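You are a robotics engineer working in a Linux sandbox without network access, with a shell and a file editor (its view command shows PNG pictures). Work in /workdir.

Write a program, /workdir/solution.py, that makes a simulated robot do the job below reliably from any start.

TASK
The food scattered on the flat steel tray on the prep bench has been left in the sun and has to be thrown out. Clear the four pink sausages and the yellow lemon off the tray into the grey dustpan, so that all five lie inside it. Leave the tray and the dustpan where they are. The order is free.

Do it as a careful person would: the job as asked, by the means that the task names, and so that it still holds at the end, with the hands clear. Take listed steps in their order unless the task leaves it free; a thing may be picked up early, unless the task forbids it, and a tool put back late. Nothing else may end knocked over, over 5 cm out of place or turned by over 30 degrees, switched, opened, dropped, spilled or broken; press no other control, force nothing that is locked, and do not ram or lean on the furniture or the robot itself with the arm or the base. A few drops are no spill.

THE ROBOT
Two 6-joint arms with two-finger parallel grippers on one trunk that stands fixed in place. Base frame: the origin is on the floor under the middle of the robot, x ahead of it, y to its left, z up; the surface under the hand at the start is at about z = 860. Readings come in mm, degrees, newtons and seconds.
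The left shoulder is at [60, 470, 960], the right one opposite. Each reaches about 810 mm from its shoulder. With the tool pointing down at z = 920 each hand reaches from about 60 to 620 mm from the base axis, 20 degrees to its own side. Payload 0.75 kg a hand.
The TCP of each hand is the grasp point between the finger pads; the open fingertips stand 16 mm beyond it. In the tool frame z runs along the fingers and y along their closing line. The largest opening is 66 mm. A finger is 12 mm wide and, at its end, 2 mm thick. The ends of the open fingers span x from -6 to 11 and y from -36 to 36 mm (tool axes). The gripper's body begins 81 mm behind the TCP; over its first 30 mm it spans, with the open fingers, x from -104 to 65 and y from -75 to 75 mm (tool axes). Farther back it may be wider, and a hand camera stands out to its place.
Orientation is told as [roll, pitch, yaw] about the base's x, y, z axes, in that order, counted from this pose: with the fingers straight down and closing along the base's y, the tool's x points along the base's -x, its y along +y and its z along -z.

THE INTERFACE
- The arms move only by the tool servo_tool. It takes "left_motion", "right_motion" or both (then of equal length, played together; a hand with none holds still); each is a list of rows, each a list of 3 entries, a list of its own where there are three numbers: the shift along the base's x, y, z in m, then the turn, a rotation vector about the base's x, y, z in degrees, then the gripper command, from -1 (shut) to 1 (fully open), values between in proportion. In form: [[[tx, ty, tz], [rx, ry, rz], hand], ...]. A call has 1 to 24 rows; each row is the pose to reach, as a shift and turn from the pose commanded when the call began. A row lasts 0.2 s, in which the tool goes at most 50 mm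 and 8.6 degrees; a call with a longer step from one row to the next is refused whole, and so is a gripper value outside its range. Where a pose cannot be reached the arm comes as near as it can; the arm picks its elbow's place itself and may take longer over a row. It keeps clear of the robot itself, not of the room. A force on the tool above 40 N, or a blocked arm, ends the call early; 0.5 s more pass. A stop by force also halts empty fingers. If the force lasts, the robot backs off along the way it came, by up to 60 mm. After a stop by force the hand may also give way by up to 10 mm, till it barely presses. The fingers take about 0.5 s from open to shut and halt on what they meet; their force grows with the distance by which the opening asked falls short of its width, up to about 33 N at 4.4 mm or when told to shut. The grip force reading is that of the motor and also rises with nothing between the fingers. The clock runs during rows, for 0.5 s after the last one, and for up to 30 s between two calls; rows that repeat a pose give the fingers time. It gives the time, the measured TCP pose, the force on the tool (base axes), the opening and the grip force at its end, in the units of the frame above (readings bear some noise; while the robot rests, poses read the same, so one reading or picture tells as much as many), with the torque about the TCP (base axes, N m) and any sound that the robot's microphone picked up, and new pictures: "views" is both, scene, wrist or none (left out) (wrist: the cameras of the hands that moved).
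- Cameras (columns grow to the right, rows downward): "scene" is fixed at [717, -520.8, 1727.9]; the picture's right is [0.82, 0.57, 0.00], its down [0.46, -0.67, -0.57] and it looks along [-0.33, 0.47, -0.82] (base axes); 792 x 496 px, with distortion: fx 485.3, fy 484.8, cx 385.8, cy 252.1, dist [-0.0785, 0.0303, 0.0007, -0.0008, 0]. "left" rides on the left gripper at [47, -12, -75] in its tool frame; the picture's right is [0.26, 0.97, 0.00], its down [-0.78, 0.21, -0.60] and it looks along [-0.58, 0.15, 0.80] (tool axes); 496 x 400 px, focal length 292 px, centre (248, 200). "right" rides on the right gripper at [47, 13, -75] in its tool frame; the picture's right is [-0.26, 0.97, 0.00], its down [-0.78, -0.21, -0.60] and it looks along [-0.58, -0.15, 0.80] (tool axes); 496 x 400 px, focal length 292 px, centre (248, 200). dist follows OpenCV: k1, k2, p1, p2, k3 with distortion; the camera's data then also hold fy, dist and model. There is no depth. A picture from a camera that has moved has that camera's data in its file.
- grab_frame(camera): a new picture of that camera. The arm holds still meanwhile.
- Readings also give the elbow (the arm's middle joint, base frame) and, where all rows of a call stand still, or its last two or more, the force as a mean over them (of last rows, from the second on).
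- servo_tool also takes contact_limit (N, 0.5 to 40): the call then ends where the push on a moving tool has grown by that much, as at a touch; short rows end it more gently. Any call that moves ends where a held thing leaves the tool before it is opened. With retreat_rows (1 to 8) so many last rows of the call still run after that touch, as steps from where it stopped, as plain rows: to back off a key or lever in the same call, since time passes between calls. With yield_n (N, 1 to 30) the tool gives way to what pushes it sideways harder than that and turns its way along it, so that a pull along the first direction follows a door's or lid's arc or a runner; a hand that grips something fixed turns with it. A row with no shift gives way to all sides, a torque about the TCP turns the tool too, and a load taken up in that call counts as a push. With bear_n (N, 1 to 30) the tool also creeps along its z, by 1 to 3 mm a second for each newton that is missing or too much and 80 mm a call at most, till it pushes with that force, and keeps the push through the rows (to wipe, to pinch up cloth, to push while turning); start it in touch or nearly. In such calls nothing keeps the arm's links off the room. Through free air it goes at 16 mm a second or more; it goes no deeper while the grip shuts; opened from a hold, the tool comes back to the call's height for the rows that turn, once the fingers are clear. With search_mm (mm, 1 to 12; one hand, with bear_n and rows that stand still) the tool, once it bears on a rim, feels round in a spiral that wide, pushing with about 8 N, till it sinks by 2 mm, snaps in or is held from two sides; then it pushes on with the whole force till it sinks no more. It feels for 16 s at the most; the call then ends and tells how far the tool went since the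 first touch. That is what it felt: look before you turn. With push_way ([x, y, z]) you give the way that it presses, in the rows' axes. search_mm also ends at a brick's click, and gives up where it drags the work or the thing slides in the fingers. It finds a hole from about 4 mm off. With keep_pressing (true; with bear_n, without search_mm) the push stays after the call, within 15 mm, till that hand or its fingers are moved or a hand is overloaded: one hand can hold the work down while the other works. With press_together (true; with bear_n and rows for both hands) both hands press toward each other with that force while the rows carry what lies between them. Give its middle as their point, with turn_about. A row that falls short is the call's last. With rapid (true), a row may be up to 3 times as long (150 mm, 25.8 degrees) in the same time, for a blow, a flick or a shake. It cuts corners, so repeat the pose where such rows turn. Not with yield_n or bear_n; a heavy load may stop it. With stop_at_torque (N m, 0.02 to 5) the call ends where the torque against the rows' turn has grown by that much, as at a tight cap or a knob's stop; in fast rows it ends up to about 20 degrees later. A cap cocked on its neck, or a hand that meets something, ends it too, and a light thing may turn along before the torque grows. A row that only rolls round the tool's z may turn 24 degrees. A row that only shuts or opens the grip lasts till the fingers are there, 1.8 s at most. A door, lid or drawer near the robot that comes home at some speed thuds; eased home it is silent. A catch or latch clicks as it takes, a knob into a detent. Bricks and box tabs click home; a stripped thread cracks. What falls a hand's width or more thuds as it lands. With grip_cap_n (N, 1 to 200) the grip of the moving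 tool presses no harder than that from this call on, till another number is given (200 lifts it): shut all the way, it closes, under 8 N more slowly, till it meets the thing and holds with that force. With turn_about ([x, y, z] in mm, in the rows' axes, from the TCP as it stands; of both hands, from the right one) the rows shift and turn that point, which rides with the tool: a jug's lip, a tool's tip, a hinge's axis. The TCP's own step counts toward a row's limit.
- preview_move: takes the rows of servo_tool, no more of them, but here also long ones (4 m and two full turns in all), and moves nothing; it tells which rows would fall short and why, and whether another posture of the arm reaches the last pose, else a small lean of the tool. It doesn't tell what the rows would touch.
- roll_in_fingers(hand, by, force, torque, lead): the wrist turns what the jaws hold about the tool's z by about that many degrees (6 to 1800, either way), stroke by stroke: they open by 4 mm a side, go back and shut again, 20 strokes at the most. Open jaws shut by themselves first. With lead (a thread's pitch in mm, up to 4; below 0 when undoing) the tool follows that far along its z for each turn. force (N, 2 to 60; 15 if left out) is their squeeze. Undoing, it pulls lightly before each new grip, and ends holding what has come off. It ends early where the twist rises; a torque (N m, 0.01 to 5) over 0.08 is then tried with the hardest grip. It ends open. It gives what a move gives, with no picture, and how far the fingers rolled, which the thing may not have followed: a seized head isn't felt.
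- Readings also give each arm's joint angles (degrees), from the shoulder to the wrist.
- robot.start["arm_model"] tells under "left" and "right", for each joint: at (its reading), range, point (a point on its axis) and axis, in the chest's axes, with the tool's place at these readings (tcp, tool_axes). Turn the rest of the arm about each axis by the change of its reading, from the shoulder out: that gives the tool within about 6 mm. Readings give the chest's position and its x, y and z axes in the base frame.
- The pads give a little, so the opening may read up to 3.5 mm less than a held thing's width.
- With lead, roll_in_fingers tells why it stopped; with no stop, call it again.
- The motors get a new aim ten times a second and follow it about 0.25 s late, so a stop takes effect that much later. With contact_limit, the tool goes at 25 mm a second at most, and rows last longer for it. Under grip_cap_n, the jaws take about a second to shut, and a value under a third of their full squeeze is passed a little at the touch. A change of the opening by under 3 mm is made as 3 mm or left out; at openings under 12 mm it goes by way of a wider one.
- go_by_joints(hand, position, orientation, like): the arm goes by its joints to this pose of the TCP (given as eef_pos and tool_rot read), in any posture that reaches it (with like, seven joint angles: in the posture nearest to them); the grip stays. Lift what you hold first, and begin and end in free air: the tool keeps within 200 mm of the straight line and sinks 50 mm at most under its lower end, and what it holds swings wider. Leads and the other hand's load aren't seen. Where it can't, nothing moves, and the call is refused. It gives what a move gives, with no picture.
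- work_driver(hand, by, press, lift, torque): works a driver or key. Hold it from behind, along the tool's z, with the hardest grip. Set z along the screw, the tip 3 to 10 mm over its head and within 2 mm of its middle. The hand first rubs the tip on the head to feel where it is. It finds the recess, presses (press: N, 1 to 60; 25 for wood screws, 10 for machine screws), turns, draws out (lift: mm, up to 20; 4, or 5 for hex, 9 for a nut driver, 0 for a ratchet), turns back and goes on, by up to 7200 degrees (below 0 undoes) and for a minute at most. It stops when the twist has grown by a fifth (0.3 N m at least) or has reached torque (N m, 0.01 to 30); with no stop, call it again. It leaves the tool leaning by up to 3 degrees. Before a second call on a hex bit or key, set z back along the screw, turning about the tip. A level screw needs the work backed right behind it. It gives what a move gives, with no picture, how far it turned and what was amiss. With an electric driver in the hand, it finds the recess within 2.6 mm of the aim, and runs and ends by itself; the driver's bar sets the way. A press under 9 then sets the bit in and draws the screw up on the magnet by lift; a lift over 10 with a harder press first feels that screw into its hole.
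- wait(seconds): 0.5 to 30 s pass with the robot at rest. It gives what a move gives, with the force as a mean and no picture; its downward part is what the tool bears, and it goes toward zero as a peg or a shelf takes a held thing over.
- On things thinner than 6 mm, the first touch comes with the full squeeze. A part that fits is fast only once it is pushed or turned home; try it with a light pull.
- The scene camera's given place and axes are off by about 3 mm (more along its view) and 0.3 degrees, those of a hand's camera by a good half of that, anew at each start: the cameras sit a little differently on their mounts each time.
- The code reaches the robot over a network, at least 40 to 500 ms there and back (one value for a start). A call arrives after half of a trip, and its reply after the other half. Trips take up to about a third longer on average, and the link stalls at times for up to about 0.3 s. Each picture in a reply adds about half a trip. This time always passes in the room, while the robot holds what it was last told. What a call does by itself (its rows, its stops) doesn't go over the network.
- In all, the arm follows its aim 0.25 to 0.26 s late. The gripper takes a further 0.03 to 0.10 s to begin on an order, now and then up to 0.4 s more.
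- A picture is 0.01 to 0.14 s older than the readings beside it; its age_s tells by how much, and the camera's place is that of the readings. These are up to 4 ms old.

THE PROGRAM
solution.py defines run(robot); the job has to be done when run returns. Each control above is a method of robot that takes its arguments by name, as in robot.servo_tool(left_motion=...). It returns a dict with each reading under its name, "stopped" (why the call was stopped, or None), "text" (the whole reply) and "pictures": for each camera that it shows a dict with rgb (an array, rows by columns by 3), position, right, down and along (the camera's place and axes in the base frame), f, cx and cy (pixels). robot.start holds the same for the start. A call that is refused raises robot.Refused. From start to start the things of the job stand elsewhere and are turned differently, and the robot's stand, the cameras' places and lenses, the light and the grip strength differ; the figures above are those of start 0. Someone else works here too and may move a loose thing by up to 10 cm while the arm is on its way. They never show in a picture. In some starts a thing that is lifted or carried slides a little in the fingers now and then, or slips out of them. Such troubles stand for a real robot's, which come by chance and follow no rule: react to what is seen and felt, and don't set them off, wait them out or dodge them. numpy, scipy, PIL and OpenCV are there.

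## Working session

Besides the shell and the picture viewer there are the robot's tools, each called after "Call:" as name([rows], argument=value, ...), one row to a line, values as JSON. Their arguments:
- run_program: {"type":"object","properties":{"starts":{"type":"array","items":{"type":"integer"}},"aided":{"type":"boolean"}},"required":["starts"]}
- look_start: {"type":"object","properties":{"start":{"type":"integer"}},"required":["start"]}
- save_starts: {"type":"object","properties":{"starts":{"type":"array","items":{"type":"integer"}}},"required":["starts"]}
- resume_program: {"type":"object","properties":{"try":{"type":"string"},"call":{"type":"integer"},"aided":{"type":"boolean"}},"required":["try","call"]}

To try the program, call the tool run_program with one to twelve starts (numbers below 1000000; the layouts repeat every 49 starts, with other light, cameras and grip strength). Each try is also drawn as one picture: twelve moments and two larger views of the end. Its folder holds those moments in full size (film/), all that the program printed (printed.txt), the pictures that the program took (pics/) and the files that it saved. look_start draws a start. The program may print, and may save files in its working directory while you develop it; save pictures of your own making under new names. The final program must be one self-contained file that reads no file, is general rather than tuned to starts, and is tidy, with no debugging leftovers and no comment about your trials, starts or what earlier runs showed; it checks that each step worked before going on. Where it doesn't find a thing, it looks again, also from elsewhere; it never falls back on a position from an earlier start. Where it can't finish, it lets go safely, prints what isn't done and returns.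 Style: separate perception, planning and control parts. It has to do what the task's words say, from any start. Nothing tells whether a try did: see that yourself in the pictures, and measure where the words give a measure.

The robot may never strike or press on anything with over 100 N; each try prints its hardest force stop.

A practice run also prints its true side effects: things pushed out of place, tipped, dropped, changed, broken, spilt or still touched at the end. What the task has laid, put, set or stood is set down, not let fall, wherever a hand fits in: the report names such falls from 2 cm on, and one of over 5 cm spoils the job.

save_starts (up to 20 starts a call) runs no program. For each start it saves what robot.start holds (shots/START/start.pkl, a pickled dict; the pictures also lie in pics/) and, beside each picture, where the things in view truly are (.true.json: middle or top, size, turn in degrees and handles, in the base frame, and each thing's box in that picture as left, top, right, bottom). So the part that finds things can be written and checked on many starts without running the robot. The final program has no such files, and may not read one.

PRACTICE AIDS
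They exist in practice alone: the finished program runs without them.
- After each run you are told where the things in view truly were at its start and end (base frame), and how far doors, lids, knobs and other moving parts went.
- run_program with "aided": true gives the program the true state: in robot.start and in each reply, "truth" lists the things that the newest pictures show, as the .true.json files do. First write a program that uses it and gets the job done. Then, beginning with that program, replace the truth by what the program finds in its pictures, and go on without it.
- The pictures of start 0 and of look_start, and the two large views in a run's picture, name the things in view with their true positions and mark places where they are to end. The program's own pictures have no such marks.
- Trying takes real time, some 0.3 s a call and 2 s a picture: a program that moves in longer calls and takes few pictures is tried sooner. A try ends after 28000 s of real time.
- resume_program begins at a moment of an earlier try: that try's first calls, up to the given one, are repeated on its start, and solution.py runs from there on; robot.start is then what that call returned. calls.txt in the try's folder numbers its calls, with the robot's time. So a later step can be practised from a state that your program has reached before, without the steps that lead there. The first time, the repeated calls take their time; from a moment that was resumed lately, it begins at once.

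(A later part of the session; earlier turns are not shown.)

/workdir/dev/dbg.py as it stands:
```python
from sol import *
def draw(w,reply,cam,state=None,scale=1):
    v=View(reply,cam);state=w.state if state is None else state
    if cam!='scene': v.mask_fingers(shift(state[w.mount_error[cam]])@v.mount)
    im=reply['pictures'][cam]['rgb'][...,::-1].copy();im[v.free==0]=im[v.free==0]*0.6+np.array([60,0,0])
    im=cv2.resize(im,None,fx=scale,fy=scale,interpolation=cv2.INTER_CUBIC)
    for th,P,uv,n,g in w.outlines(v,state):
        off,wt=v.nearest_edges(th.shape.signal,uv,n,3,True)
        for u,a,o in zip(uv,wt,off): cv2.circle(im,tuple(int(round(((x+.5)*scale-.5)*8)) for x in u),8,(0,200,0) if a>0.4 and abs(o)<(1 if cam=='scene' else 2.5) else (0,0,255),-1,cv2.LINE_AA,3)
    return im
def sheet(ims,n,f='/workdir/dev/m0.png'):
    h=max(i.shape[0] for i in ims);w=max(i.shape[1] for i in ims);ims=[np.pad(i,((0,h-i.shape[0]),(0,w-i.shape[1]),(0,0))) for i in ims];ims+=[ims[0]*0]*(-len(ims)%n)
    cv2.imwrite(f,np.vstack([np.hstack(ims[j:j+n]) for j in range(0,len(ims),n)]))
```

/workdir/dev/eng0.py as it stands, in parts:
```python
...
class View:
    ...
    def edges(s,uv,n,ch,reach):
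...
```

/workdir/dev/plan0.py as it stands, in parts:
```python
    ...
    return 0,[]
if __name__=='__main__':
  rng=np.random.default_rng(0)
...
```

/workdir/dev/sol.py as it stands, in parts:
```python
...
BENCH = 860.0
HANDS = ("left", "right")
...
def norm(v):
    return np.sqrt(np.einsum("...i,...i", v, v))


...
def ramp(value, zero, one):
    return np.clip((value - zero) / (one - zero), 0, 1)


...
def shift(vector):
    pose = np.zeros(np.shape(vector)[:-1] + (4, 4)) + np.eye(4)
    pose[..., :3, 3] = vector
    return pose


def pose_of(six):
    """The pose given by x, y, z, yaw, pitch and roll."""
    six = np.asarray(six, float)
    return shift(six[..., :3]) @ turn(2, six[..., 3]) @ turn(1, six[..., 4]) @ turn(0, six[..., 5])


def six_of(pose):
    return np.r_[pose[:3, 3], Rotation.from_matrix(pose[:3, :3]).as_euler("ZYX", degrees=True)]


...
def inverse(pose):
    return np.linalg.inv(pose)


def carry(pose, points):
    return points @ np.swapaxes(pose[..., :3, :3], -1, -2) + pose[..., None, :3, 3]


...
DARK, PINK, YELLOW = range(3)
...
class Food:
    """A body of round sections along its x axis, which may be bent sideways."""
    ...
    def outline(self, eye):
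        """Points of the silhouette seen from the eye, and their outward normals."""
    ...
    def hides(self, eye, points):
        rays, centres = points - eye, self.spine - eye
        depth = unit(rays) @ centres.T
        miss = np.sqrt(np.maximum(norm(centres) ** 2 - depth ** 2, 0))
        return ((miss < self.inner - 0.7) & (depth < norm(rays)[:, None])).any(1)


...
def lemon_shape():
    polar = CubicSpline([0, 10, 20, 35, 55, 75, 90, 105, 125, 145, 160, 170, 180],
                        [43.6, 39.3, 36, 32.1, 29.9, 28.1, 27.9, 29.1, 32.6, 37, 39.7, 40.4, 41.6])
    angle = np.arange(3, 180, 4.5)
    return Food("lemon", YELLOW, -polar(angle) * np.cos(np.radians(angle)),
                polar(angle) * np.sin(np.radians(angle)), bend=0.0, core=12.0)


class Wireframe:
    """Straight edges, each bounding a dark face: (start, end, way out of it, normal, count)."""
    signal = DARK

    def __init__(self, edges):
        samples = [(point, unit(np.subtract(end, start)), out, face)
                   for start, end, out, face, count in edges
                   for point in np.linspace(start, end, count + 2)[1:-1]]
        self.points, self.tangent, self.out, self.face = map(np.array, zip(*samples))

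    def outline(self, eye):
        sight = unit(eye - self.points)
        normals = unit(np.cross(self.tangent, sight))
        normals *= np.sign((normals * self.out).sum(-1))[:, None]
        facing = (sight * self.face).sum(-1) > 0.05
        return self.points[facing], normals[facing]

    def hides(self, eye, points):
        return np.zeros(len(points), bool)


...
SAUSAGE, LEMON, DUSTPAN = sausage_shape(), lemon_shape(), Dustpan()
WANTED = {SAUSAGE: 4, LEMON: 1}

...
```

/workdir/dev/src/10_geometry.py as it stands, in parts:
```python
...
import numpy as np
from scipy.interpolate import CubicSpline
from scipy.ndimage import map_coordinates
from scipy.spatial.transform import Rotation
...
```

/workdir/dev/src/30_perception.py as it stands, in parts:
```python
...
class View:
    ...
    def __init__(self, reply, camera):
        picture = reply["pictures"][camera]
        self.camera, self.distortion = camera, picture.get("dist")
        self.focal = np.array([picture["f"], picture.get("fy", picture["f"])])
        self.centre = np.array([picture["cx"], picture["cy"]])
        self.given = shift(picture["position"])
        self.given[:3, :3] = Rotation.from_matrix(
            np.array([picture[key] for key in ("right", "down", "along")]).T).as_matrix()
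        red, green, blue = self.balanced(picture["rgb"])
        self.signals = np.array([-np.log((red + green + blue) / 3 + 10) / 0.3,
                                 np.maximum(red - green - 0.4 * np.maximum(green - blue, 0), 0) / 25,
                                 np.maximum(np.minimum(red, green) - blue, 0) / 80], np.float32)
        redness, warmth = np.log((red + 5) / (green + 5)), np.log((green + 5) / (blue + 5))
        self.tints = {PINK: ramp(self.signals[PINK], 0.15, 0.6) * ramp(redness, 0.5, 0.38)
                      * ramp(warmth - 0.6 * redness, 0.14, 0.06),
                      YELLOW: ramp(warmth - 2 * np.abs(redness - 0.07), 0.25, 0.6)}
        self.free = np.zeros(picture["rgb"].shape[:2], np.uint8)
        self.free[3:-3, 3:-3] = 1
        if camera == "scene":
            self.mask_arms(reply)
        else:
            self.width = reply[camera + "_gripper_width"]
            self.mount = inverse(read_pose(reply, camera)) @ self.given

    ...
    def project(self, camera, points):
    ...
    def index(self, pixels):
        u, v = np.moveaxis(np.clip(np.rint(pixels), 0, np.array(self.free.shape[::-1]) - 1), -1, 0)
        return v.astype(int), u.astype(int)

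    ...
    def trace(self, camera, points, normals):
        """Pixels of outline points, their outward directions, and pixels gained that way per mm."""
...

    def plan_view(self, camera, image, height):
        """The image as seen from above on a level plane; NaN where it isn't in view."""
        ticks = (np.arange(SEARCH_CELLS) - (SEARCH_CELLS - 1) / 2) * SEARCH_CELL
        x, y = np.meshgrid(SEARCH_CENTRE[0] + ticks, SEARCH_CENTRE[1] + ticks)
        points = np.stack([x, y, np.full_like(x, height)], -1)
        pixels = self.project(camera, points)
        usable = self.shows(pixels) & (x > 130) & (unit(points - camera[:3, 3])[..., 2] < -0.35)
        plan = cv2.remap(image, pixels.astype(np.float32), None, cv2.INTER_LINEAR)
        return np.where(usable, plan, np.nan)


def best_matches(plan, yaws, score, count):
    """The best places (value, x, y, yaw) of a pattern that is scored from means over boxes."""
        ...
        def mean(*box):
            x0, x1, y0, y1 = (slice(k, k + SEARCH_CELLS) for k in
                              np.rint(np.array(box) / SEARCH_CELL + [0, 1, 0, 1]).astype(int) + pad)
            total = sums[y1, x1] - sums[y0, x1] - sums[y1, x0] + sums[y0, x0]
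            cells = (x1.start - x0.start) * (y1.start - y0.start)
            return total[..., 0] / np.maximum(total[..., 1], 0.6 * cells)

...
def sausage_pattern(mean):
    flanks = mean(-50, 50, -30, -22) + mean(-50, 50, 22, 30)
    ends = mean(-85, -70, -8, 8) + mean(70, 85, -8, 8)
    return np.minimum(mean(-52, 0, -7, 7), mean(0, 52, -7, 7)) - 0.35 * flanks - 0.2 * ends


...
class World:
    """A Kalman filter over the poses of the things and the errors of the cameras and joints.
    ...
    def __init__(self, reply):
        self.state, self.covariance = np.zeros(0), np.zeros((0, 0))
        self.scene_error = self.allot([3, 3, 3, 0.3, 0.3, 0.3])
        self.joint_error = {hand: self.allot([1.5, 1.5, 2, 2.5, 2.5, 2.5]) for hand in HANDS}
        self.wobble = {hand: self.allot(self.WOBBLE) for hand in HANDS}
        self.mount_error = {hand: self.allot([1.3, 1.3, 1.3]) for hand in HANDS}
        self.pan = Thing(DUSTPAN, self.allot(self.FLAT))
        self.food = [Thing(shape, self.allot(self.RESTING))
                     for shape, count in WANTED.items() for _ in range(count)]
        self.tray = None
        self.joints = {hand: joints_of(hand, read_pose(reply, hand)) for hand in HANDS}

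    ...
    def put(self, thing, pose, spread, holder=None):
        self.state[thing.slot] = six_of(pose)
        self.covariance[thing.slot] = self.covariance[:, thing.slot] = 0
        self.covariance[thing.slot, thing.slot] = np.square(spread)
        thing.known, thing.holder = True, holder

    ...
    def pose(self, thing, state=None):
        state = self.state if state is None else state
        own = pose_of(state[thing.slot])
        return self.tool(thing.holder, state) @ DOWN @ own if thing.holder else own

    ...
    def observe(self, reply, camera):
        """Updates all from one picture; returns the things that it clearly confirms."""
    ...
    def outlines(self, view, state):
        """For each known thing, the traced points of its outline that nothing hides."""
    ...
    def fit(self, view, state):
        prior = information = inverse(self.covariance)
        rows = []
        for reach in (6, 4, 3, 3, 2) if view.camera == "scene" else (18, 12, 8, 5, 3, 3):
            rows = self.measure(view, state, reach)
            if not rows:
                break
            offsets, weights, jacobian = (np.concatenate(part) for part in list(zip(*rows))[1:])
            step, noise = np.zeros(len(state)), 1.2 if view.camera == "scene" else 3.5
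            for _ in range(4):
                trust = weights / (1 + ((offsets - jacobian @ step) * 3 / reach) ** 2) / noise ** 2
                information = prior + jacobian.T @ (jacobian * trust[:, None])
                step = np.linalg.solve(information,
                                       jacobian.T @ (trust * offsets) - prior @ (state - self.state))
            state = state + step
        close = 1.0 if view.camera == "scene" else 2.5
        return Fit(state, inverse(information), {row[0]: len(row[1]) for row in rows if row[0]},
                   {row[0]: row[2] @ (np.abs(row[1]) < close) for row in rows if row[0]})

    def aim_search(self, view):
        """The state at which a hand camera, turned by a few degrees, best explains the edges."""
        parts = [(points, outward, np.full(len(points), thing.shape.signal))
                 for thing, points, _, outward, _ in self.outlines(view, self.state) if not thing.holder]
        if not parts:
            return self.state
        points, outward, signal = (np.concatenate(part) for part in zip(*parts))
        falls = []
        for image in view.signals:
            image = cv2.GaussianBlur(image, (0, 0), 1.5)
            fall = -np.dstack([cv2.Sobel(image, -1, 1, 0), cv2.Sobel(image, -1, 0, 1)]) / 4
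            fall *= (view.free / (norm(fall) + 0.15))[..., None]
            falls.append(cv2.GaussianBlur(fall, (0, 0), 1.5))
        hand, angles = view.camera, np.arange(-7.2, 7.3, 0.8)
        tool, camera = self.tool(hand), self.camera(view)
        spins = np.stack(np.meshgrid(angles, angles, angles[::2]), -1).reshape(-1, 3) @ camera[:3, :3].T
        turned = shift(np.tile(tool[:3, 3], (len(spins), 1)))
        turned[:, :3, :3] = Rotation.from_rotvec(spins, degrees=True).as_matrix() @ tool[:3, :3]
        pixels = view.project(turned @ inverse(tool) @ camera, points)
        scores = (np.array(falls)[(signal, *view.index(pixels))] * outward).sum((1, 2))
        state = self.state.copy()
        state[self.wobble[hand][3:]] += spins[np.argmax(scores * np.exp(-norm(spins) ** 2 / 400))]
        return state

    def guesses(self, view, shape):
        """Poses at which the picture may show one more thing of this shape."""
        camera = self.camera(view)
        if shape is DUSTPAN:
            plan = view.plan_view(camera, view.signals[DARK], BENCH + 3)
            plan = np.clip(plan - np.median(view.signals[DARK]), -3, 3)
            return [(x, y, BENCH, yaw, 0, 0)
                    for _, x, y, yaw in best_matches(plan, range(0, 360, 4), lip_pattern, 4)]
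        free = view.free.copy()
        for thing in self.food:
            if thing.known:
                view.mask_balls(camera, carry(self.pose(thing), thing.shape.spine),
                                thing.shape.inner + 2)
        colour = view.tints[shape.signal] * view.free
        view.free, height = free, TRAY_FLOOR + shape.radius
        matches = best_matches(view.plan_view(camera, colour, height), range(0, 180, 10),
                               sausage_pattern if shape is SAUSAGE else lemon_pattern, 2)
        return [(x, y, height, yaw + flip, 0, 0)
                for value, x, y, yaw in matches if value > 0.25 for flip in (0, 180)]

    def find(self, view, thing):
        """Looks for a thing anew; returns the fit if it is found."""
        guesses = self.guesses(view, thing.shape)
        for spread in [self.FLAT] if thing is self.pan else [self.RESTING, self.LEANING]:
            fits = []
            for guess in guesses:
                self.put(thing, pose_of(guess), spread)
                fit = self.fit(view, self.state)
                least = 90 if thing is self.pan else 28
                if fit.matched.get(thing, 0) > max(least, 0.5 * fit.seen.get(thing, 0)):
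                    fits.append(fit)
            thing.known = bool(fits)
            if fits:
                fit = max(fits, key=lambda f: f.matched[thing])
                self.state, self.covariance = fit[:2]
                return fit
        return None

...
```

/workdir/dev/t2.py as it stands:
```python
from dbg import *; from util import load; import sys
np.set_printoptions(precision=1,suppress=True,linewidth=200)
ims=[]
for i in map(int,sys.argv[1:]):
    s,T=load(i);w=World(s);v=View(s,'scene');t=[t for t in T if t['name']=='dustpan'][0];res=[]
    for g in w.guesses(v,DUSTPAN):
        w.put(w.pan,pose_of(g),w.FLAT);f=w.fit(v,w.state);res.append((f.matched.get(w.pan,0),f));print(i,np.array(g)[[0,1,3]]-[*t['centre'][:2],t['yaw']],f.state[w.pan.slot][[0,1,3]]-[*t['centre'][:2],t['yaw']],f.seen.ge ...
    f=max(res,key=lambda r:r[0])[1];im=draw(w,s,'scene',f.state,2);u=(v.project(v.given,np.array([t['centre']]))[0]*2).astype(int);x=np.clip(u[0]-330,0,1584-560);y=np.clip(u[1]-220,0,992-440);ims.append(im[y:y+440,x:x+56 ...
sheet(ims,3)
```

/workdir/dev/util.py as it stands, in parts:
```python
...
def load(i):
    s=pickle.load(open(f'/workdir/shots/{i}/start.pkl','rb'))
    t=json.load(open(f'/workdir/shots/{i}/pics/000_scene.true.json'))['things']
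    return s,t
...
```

View /workdir/dev/m0.png

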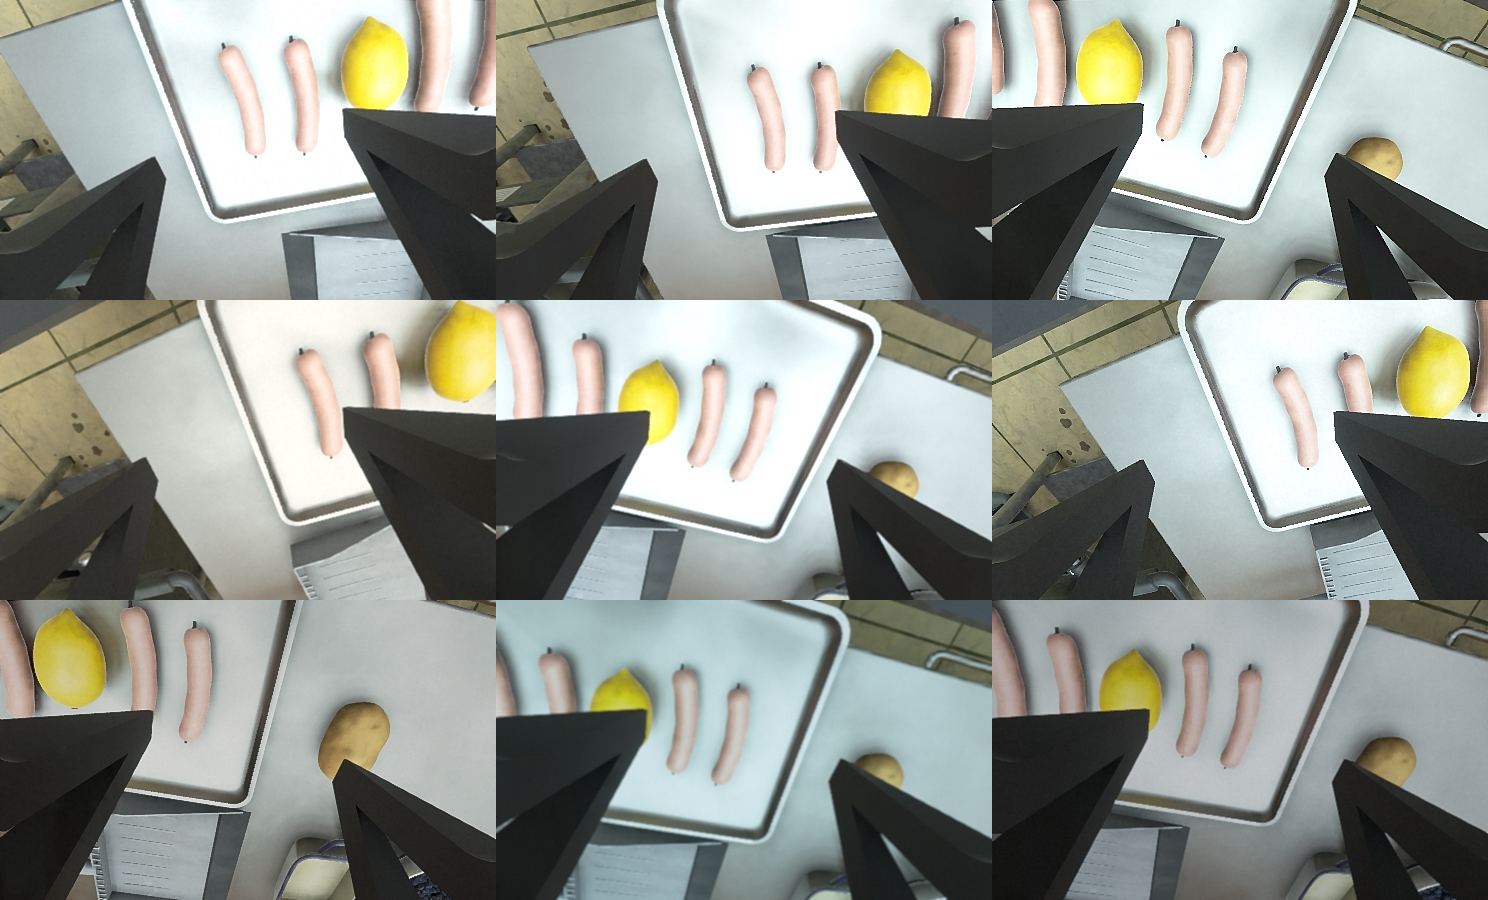

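```bash
cd /workdir/dev; python - <<'EOF'
p='src/30_perception.py';s=open(p).read()
s=s.replace('''        self.tints = {PINK: ramp(self.signals[PINK], 0.15, 0.6) * ramp(redness, 0.5, 0.38)
                      * ramp(warmth - 0.6 * redness, 0.14, 0.06),''','''        self.tints = {PINK: ramp(self.signals[PINK], 0.2, 0.7) * ramp(redness, 0.5, 0.38)
                      * ramp(warmth - 0.6 * redness, 0.14, 0.06) * ramp(red, 70, 130),''')
s=s.replace("for shape, count in WANTED.items() for _ in range(count)]","for shape in FOOD]")
s=s.replace('''    return np.minimum(mean(-52, 0, -7, 7), mean(0, 52, -7, 7)) - 0.35 * flanks - 0.2 * ends''','''    return np.minimum(mean(-52, 0, -7, 7), mean(0, 52, -7, 7)) - 0.35 * (flanks + ends)''')
s=s.replace('''            return [(x, y, BENCH, yaw, 0, 0)
                    for _, x, y, yaw in best_matches(plan, range(0, 360, 4), lip_pattern, 4)]''','''            return [self.slid(view, pose_of([x, y, BENCH, yaw, 0, 0]))
                    for _, x, y, yaw in best_matches(plan, range(0, 360, 4), lip_pattern, 5)]''')
s=s.replace('''        return [(x, y, height, yaw + flip, 0, 0)
                for value, x, y, yaw in matches if value > 0.25 for flip in (0, 180)]
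''','''        return [pose_of([x, y, height, yaw + flip, 0, 0])
                for value, x, y, yaw in matches if value > 0.25 for flip in (0, 180)]

    def slid(self, view, pose):
        """The pose near this one at which the dustpan best explains the edges."""
        camera = self.camera(view)
        eye = (inverse(pose) @ camera)[:3, 3]
        points, normals = DUSTPAN.outline(eye)
        clear = ~DUSTPAN.hides(eye, points)
        outward = view.trace(inverse(pose) @ camera, points[clear], normals[clear])[1]
        grid = np.meshgrid(np.arange(-16, 17, 4), np.arange(-48, 49, 4), 0, np.arange(-8, 9, 2), 0, 0)
        poses = pose @ shift(150 * X) @ pose_of(np.stack(grid, -1).reshape(-1, 6)) @ shift(-150 * X)
        return poses[view.support(DARK, view.project(camera, carry(poses, points[clear])), outward).argmax()]
''')
s=s.replace("self.put(thing, pose_of(guess), spread)","self.put(thing, guess, spread)")
s=s.replace("sausage_pattern if shape is SAUSAGE else lemon_pattern, 2)","sausage_pattern if shape is SAUSAGE else lemon_pattern, 3)")
a=s.index("        parts = [(points, outward, np.full");b=s.index("        hand, angles = view.camera")
s=s[:a]+s[b:]
s=s.replace('''        pixels = view.project(turned @ inverse(tool) @ camera, points)
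        scores = (np.array(falls)[(signal, *view.index(pixels))] * outward).sum((1, 2))
''','''        cameras = turned @ inverse(tool) @ camera
        scores = sum(view.support(thing.shape.signal, view.project(cameras, points), outward)
                     for thing, points, _, outward, _ in self.outlines(view, self.state)
                     if not thing.holder)
''')
s=s.replace('''    def plan_view(''','''    def support(self, signal, pixels, outward):
        """How well the picture's edges run along each of a batch of outlines."""
        image = cv2.GaussianBlur(self.signals[signal], (0, 0), 1.5)
        fall = -np.dstack([cv2.Sobel(image, -1, 1, 0), cv2.Sobel(image, -1, 0, 1)]) / 4
        fall = cv2.GaussianBlur(fall * (self.free / (norm(fall) + 0.15))[..., None], (0, 0), 1.5)
        return (fall[self.index(pixels)] * outward).sum((-1, -2))

    def plan_view(''')
s=s.replace('''                least = 90 if thing is self.pan else 28
                if fit.matched.get(thing, 0) > max(least, 0.5 * fit.seen.get(thing, 0)):''','''                least = 60 if thing is self.pan else 28
                if fit.matched.get(thing, 0) > max(least, 0.55 * fit.seen.get(thing, 0)):''')
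open(p,'w').write(s)
p='src/20_shapes.py';s=open(p).read()
s=s.replace("WANTED = {SAUSAGE: 4, LEMON: 1}","FOOD = [LEMON] + 4 * [SAUSAGE]")
s=s.replace("-polar(angle) * np.cos(np.radians(angle)),","-polar(angle) * np.cos(np.radians(angle)) - 5.5,")
open(p,'w').write(s)
EOF
cat src/*.py > sol.py
cat > t1.py <<'EOF'
from sol import *; from util import load; import time,sys
np.set_printoptions(precision=1,suppress=True,linewidth=200)
def report(w,T):
    out=[]
    for th in [w.pan]+w.food:
        if not th.known: out.append(th.shape.name[0]+':----');continue
        six=six_of(w.pose(th));t=min([t for t in T if t['name']==th.shape.name],key=lambda t:np.hypot(*(t['centre'][:2]-six[:2])))
        d=six[:3]-t['centre']-[5.5*(th.shape is LEMON),0,0];out.append(f"{th.shape.name[0]}:{d[0]:.0f},{d[1]:.0f},{(six[3]-t.get('yaw',0)+180)%360-180:.0f}")
    return ' '.join(out)
if __name__=='__main__':
  for i in map(int,sys.argv[1:]):
    s,T=load(i);t0=time.time();w=World(s);w.observe(s,'scene');print(i,round(time.time()-t0,1),report(w,T),flush=True)
    c=[len(w.observe(s,h)) for h in HANDS];print('    ',c,round(time.time()-t0,1),report(w,T),flush=True)
EOF
export OMP_NUM_THREADS=1 OPENBLAS_NUM_THREADS=1; python t1.py $(seq 0 14) > o1.txt & python t1.py $(seq 15 29) > o2.txt; wait; cat o1.txt o2.txt
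```

```text
0 5.6 d:-18,1,-0 l:-6,6,-167 s:-4,5,-0 s:-4,5,0 s:-4,3,0 s:-4,4,0
     [5, 6] 5.9 d:-19,1,-0 l:-8,5,-168 s:-5,4,-0 s:-5,4,0 s:-6,3,0 s:-6,2,0
1 5.6 d:-2,-12,0 l:-3,-12,-1 s:-1,-13,0 s:-1,-13,0 s:-2,-14,0 s:-1,-13,0
     [5, 5] 5.9 d:-1,-9,0 l:-2,-10,-0 s:0,-11,0 s:-0,-11,0 s:-1,-11,0 s:-1,-11,0
2 5.5 d:-8,5,0 l:-11,8,1 s:-8,7,-1 s:-8,6,0 s:-7,5,0 s:-8,7,-0
     [4, 6] 5.9 d:-8,5,0 l:-11,7,1 s:-9,6,-1 s:-8,5,0 s:-8,5,0 s:-9,6,0
3 5.3 d:---- l:-11,1,3 s:-146,20,88 s:-146,46,-92 s:-141,-33,88 s:-11,-1,0
     [3, 2] 10.4 d:---- l:-11,0,3 s:-9,-1,-0 s:-145,46,-92 s:-140,-33,88 s:-9,-1,-0
4 5.8 d:3,1,0 l:4,2,175 s:2,2,-0 s:3,2,-0 s:2,1,-0 s:2,1,0
     [6, 5] 6.2 d:3,0,0 l:2,1,176 s:2,1,-0 s:2,1,-0 s:3,0,-0 s:3,0,0
5 5.8 d:1,-0,-1 l:-1,0,-6 s:2,0,-0 s:1,-0,-0 s:2,0,-0 s:-0,-0,-0
     [6, 5] 6.1 d:2,-0,-1 l:-0,1,-5 s:2,0,-0 s:1,-0,-0 s:2,0,-0 s:1,0,-0
6 5.3 d:---- l:-12,-7,-7 s:-11,-8,-0 s:-9,-5,-0 s:-8,-5,-0 s:-11,-7,-1
     [4, 5] 9.8 d:---- l:-8,-4,-6 s:-9,-6,-0 s:-8,-4,-0 s:-8,-4,-0 s:-8,-5,-0
7 6.1 d:-9,2,-1 l:-12,7,4 s:-11,6,0 s:-10,6,-1 s:-11,5,-0 s:-11,5,-0
     [5, 6] 6.5 d:-7,0,-1 l:-9,4,4 s:-8,3,-0 s:-7,3,-1 s:-9,3,-0 s:-8,3,-0
8 6.0 d:1,1,1 l:-5,-2,-7 s:1,-2,-0 s:-0,-1,-0 s:0,-1,-0 s:-1,-2,-0
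     [4, 5] 6.3 d:-2,3,0 l:-5,1,-6 s:-2,1,-0 s:-4,1,-0 s:-2,1,-0 s:-4,1,-0
9 6.0 d:5,1,-0 l:1,4,0 s:5,1,-0 s:6,1,0 s:6,1,1 s:6,1,0
     [5, 5] 6.3 d:3,-0,-0 l:1,1,0 s:3,-1,0 s:3,-1,0 s:3,-0,0 s:3,-1,0
10 6.0 d:9,4,-0 l:10,5,-29 s:11,2,-0 s:10,1,-1 s:11,2,-0 s:----
     [6, 4] 7.3 d:6,3,-1 l:7,5,-28 s:8,3,-0 s:7,3,-0 s:8,3,-0 s:7,3,0
11 5.2 d:---- l:-0,-5,0 s:-1,-6,0 s:-1,-6,0 s:-2,-5,0 s:-2,-5,0
     [3, 4] 9.4 d:---- l:-0,-4,0 s:-1,-6,0 s:-1,-6,0 s:-2,-5,0 s:-2,-5,0
12 5.3 d:-4,1,0 l:-5,1,167 s:-5,1,0 s:-5,1,-0 s:-3,1,-0 s:-3,1,-0
     [4, 5] 5.6 d:-5,1,0 l:-5,1,168 s:-5,1,0 s:-5,1,-0 s:-4,1,-0 s:-4,1,-0
13 4.9 d:0,-2,-0 l:0,-3,171 s:-0,-4,0 s:-0,-4,0 s:-0,-3,-0 s:0,-3,-0
     [5, 5] 5.2 d:-1,-1,-0 l:-3,-1,171 s:-2,-2,-0 s:-2,-1,-0 s:-2,-2,-0 s:-1,-2,-0
14 4.9 d:3,-4,0 l:4,-4,-1 s:0,-4,-0 s:1,-5,0 s:1,-5,0 s:1,-4,0
     [5, 4] 5.2 d:3,-5,1 l:2,-5,-1 s:-0,-6,0 s:1,-6,0 s:2,-6,0 s:-0,-5,0
15 5.5 d:3,-3,-0 l:3,-2,-180 s:4,-3,0 s:4,-3,-0 s:4,-4,0 s:4,-3,0
     [4, 4] 5.8 d:1,-1,-0 l:1,-0,-180 s:2,-1,0 s:3,-1,-0 s:3,-1,0 s:3,-1,0
16 5.5 d:2,2,-1 l:6,1,-4 s:1,4,-0 s:0,5,-0 s:1,4,0 s:1,5,3
     [5, 5] 5.9 d:1,2,-0 l:3,3,-3 s:1,3,-0 s:1,4,-0 s:1,3,0 s:1,4,1
17 5.5 d:1,6,0 l:0,7,-175 s:-1,6,-0 s:-0,6,0 s:-0,5,0 s:-1,5,0
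     [6, 5] 5.9 d:0,4,0 l:-0,3,-175 s:-1,2,-0 s:-1,2,0 s:-0,2,0 s:0,2,0
18 5.5 d:-3,-3,-0 l:-8,-1,1 s:-5,-3,-0 s:-5,-3,0 s:-4,-4,0 s:-4,-4,0
     [5, 5] 5.9 d:-2,-3,-0 l:-6,-1,0 s:-4,-2,-0 s:-4,-2,0 s:-3,-3,0 s:-3,-3,0
19 5.7 d:-0,1,-1 l:-24,-19,-3 s:-2,-1,-0 s:0,0,-0 s:1,0,-0 s:-2,-1,-0
     [5, 4] 6.0 d:-0,1,-1 l:-1,0,5 s:-2,1,-0 s:-0,1,-0 s:0,1,-0 s:-2,-0,0
20 5.8 d:-0,4,0 l:-6,1,-7 s:1,3,0 s:1,3,0 s:1,3,-0 s:1,2,-0
     [5, 5] 6.2 d:-1,4,0 l:-5,3,-7 s:-0,3,0 s:-1,3,-0 s:-1,3,-0 s:-1,3,-0
21 6.1 d:4,5,0 l:9,-0,-173 s:3,5,0 s:2,4,1 s:3,6,-0 s:3,5,1
     [6, 5] 6.5 d:4,3,0 l:2,4,-179 s:3,3,0 s:2,3,1 s:3,3,0 s:3,3,0
22 6.3 d:-10,3,1 l:-1,1,27 s:-1,4,1 s:-1,6,-0 s:-1,3,1 s:4,12,160
     [3, 4] 6.9 d:-11,3,1 l:-3,1,26 s:-2,3,1 s:-2,5,-0 s:-1,2,1 s:0,16,161
23 5.8 d:7,-4,0 l:6,-5,170 s:8,-6,0 s:8,-5,-0 s:8,-6,-0 s:8,-6,-0
     [5, 5] 6.1 d:4,-3,0 l:2,-4,170 s:4,-4,-0 s:5,-4,-0 s:5,-4,-0 s:4,-4,-0
24 6.2 d:-5,1,-1 l:-5,-0,-176 s:-6,4,-0 s:-5,3,0 s:-6,5,-1 s:-6,4,1
     [6, 4] 9.2 d:-5,-0,-1 l:---- s:-5,2,-0 s:-5,2,0 s:-5,2,-1 s:-5,2,0
25 5.9 d:4,0,-1 l:6,-0,180 s:5,-0,-0 s:4,-0,0 s:5,-0,-0 s:5,-0,0
     [5, 4] 6.2 d:3,0,-1 l:4,-0,180 s:4,-0,-0 s:3,-1,0 s:4,-0,-0 s:3,-0,-0
26 5.7 d:-3,1,1 l:-8,2,2 s:-4,1,-0 s:-4,1,0 s:-4,-0,1 s:-3,-0,0
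     [5, 5] 6.0 d:-2,-0,1 l:-6,0,2 s:-4,-1,-0 s:-4,-0,0 s:-4,-1,1 s:-3,-1,0
27 5.7 d:-3,-1,-0 l:-5,2,4 s:-3,1,-0 s:-3,1,0 s:-3,-1,0 s:-3,-0,0
     [5, 5] 6.1 d:-4,-2,-0 l:-6,-1,3 s:-4,-1,-0 s:-4,-1,-0 s:-4,-2,0 s:-4,-2,0
28 5.6 d:3,-1,0 l:1,-2,-8 s:2,-2,-1 s:2,-2,-1 s:2,-3,-0 s:2,-3,-0
     [6, 5] 6.2 d:3,-1,0 l:2,-1,-7 s:3,-1,-0 s:2,-1,-0 s:3,-2,-0 s:3,-2,-0
29 5.3 d:1,5,0 l:-4,9,1 s:-0,8,-0 s:-0,6,0 s:-0,6,0 s:0,7,1
     [5, 6] 5.6 d:0,3,1 l:-5,5,1 s:-2,4,-0 s:-2,4,0 s:-2,3,0 s:-2,4,0
```

```bash
cd /workdir/dev; python - <<'EOF'
p='src/20_shapes.py';s=open(p).read()
a=s.index("    polar = CubicSpline");b=s.index("class Wireframe")
s=s[:a]+'''    angle = np.radians(np.arange(3, 180, 4.5))
    return Food("lemon", YELLOW, -39.2 * np.cos(angle), 28.3 * np.sin(angle), bend=0.0, core=14.0)


'''+s[b:]
open(p,'w').write(s)
p='src/10_geometry.py';s=open(p).read();s=s.replace("from scipy.interpolate import CubicSpline\n","");open(p,'w').write(s)
p='src/30_perception.py';s=open(p).read()
s=s.replace("for value, x, y, yaw in matches if value > 0.25 for flip in (0, 180)]","for value, x, y, yaw in matches if value > 0.25\n                for flip in ((0, 180) if shape.bend else (0,))]")
s=s.replace("1.2 if view.camera == \"scene\" else 3.5","2.0 if view.camera == \"scene\" else 3.5")
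open(p,'w').write(s)
EOF
cat src/*.py > sol.py; sed -i 's/5.5\*(th/3*(th/' t1.py; sed -i 's/w.put(w.pan,pose_of(g),w.FLAT)/w.put(w.pan,g,w.FLAT);g=six_of(g)/' t2.py; python t2.py 0 3 6 11 22 29
```

```text
0 [-19.4  -3.8  -1. ] [-19.    0.5  -0.2] 132 118
0 [ -21.7  289.8 -181. ] [ -26.8  294.1 -181. ] 134 45
0 [ -20.4  290.2 -181. ] [ -26.6  294.1 -181. ] 134 45
0 [-19.   -3.8  -1. ] [-19.    0.5  -0.2] 132 118
0 [ -37.   289.4 -183. ] [ -39.6  293.7 -181.2] 134 49
3 [-208.2 -396.2  -89. ] [-210.1 -391.2  -87.3] 171 30
3 [  85.7 -406.5   89. ] [  88.4 -405.6   90.7] 170 35
3 [-205.4 -395.7  -83. ] [-207.7 -386.3  -86.1] 171 29
3 [ -31.5  301.2 -177. ] [ -27.7  301.1 -179.7] 170 60
3 [  87.3 -407.3   89. ] [  88.8 -405.8   90.7] 170 36
6 [ -94.1  295.6 -181. ] [ -92.4  297.1 -180.4] 82 18
6 [-101.2    0.3   -1. ] [-103.7   -0.3   -0. ] 158 50
6 [ -89.5  294.4 -177. ] [ -91.9  296.1 -178. ] 80 15
6 [-15.5   2.7   3. ] [-17.   -1.5   0. ] 119 66
6 [ -97.8  296.6 -179. ] [-100.   297.1 -180.1] 83 17
11 [-204.3 -439.1  -85. ] [-209.5 -432.2  -89.8] 170 27
11 [  95.8 -398.9 -265. ] [  97.  -394.8 -264.1] 159 30
11 [-198.6 -444.7  -81. ] [-200.7 -441.3  -82.1] 170 17
11 [ -15.3  290.7 -177. ] [ -16.   291.9 -179.4] 124 48
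11 [ -34.4  289.4 -179. ] [ -38.3  290.6 -179.4] 148 53
22 [-19.    1.8   1. ] [-21.3   1.4   0.2] 129 98
22 [ -13.5  303.7 -179. ] [  -8.9  301.9 -179.6] 134 36
22 [  37.7  306.2 -181. ] [  37.7  303.8 -179.8] 172 37
22 [ -24.7 -169.4   -1. ] [ -24.4 -172.     0.2] 131 38
22 [ -17.8  117.1 -185. ] [ -16.6  125.3 -185.4] 172 32
29 [0.1 4.6 0. ] [1.7 5.6 0.4] 170 157
29 [  -9.5  302.6 -180. ] [ -11.5  304.6 -181.5] 172 34
29 [  -8.2  303.8 -182. ] [ -11.3  304.9 -181.6] 172 34
29 [ -11.1  301.6 -180. ] [ -14.1  302.9 -179.8] 172 30
29 [1.  3.1 0. ] [1.8 5.5 0.4] 170 157
```

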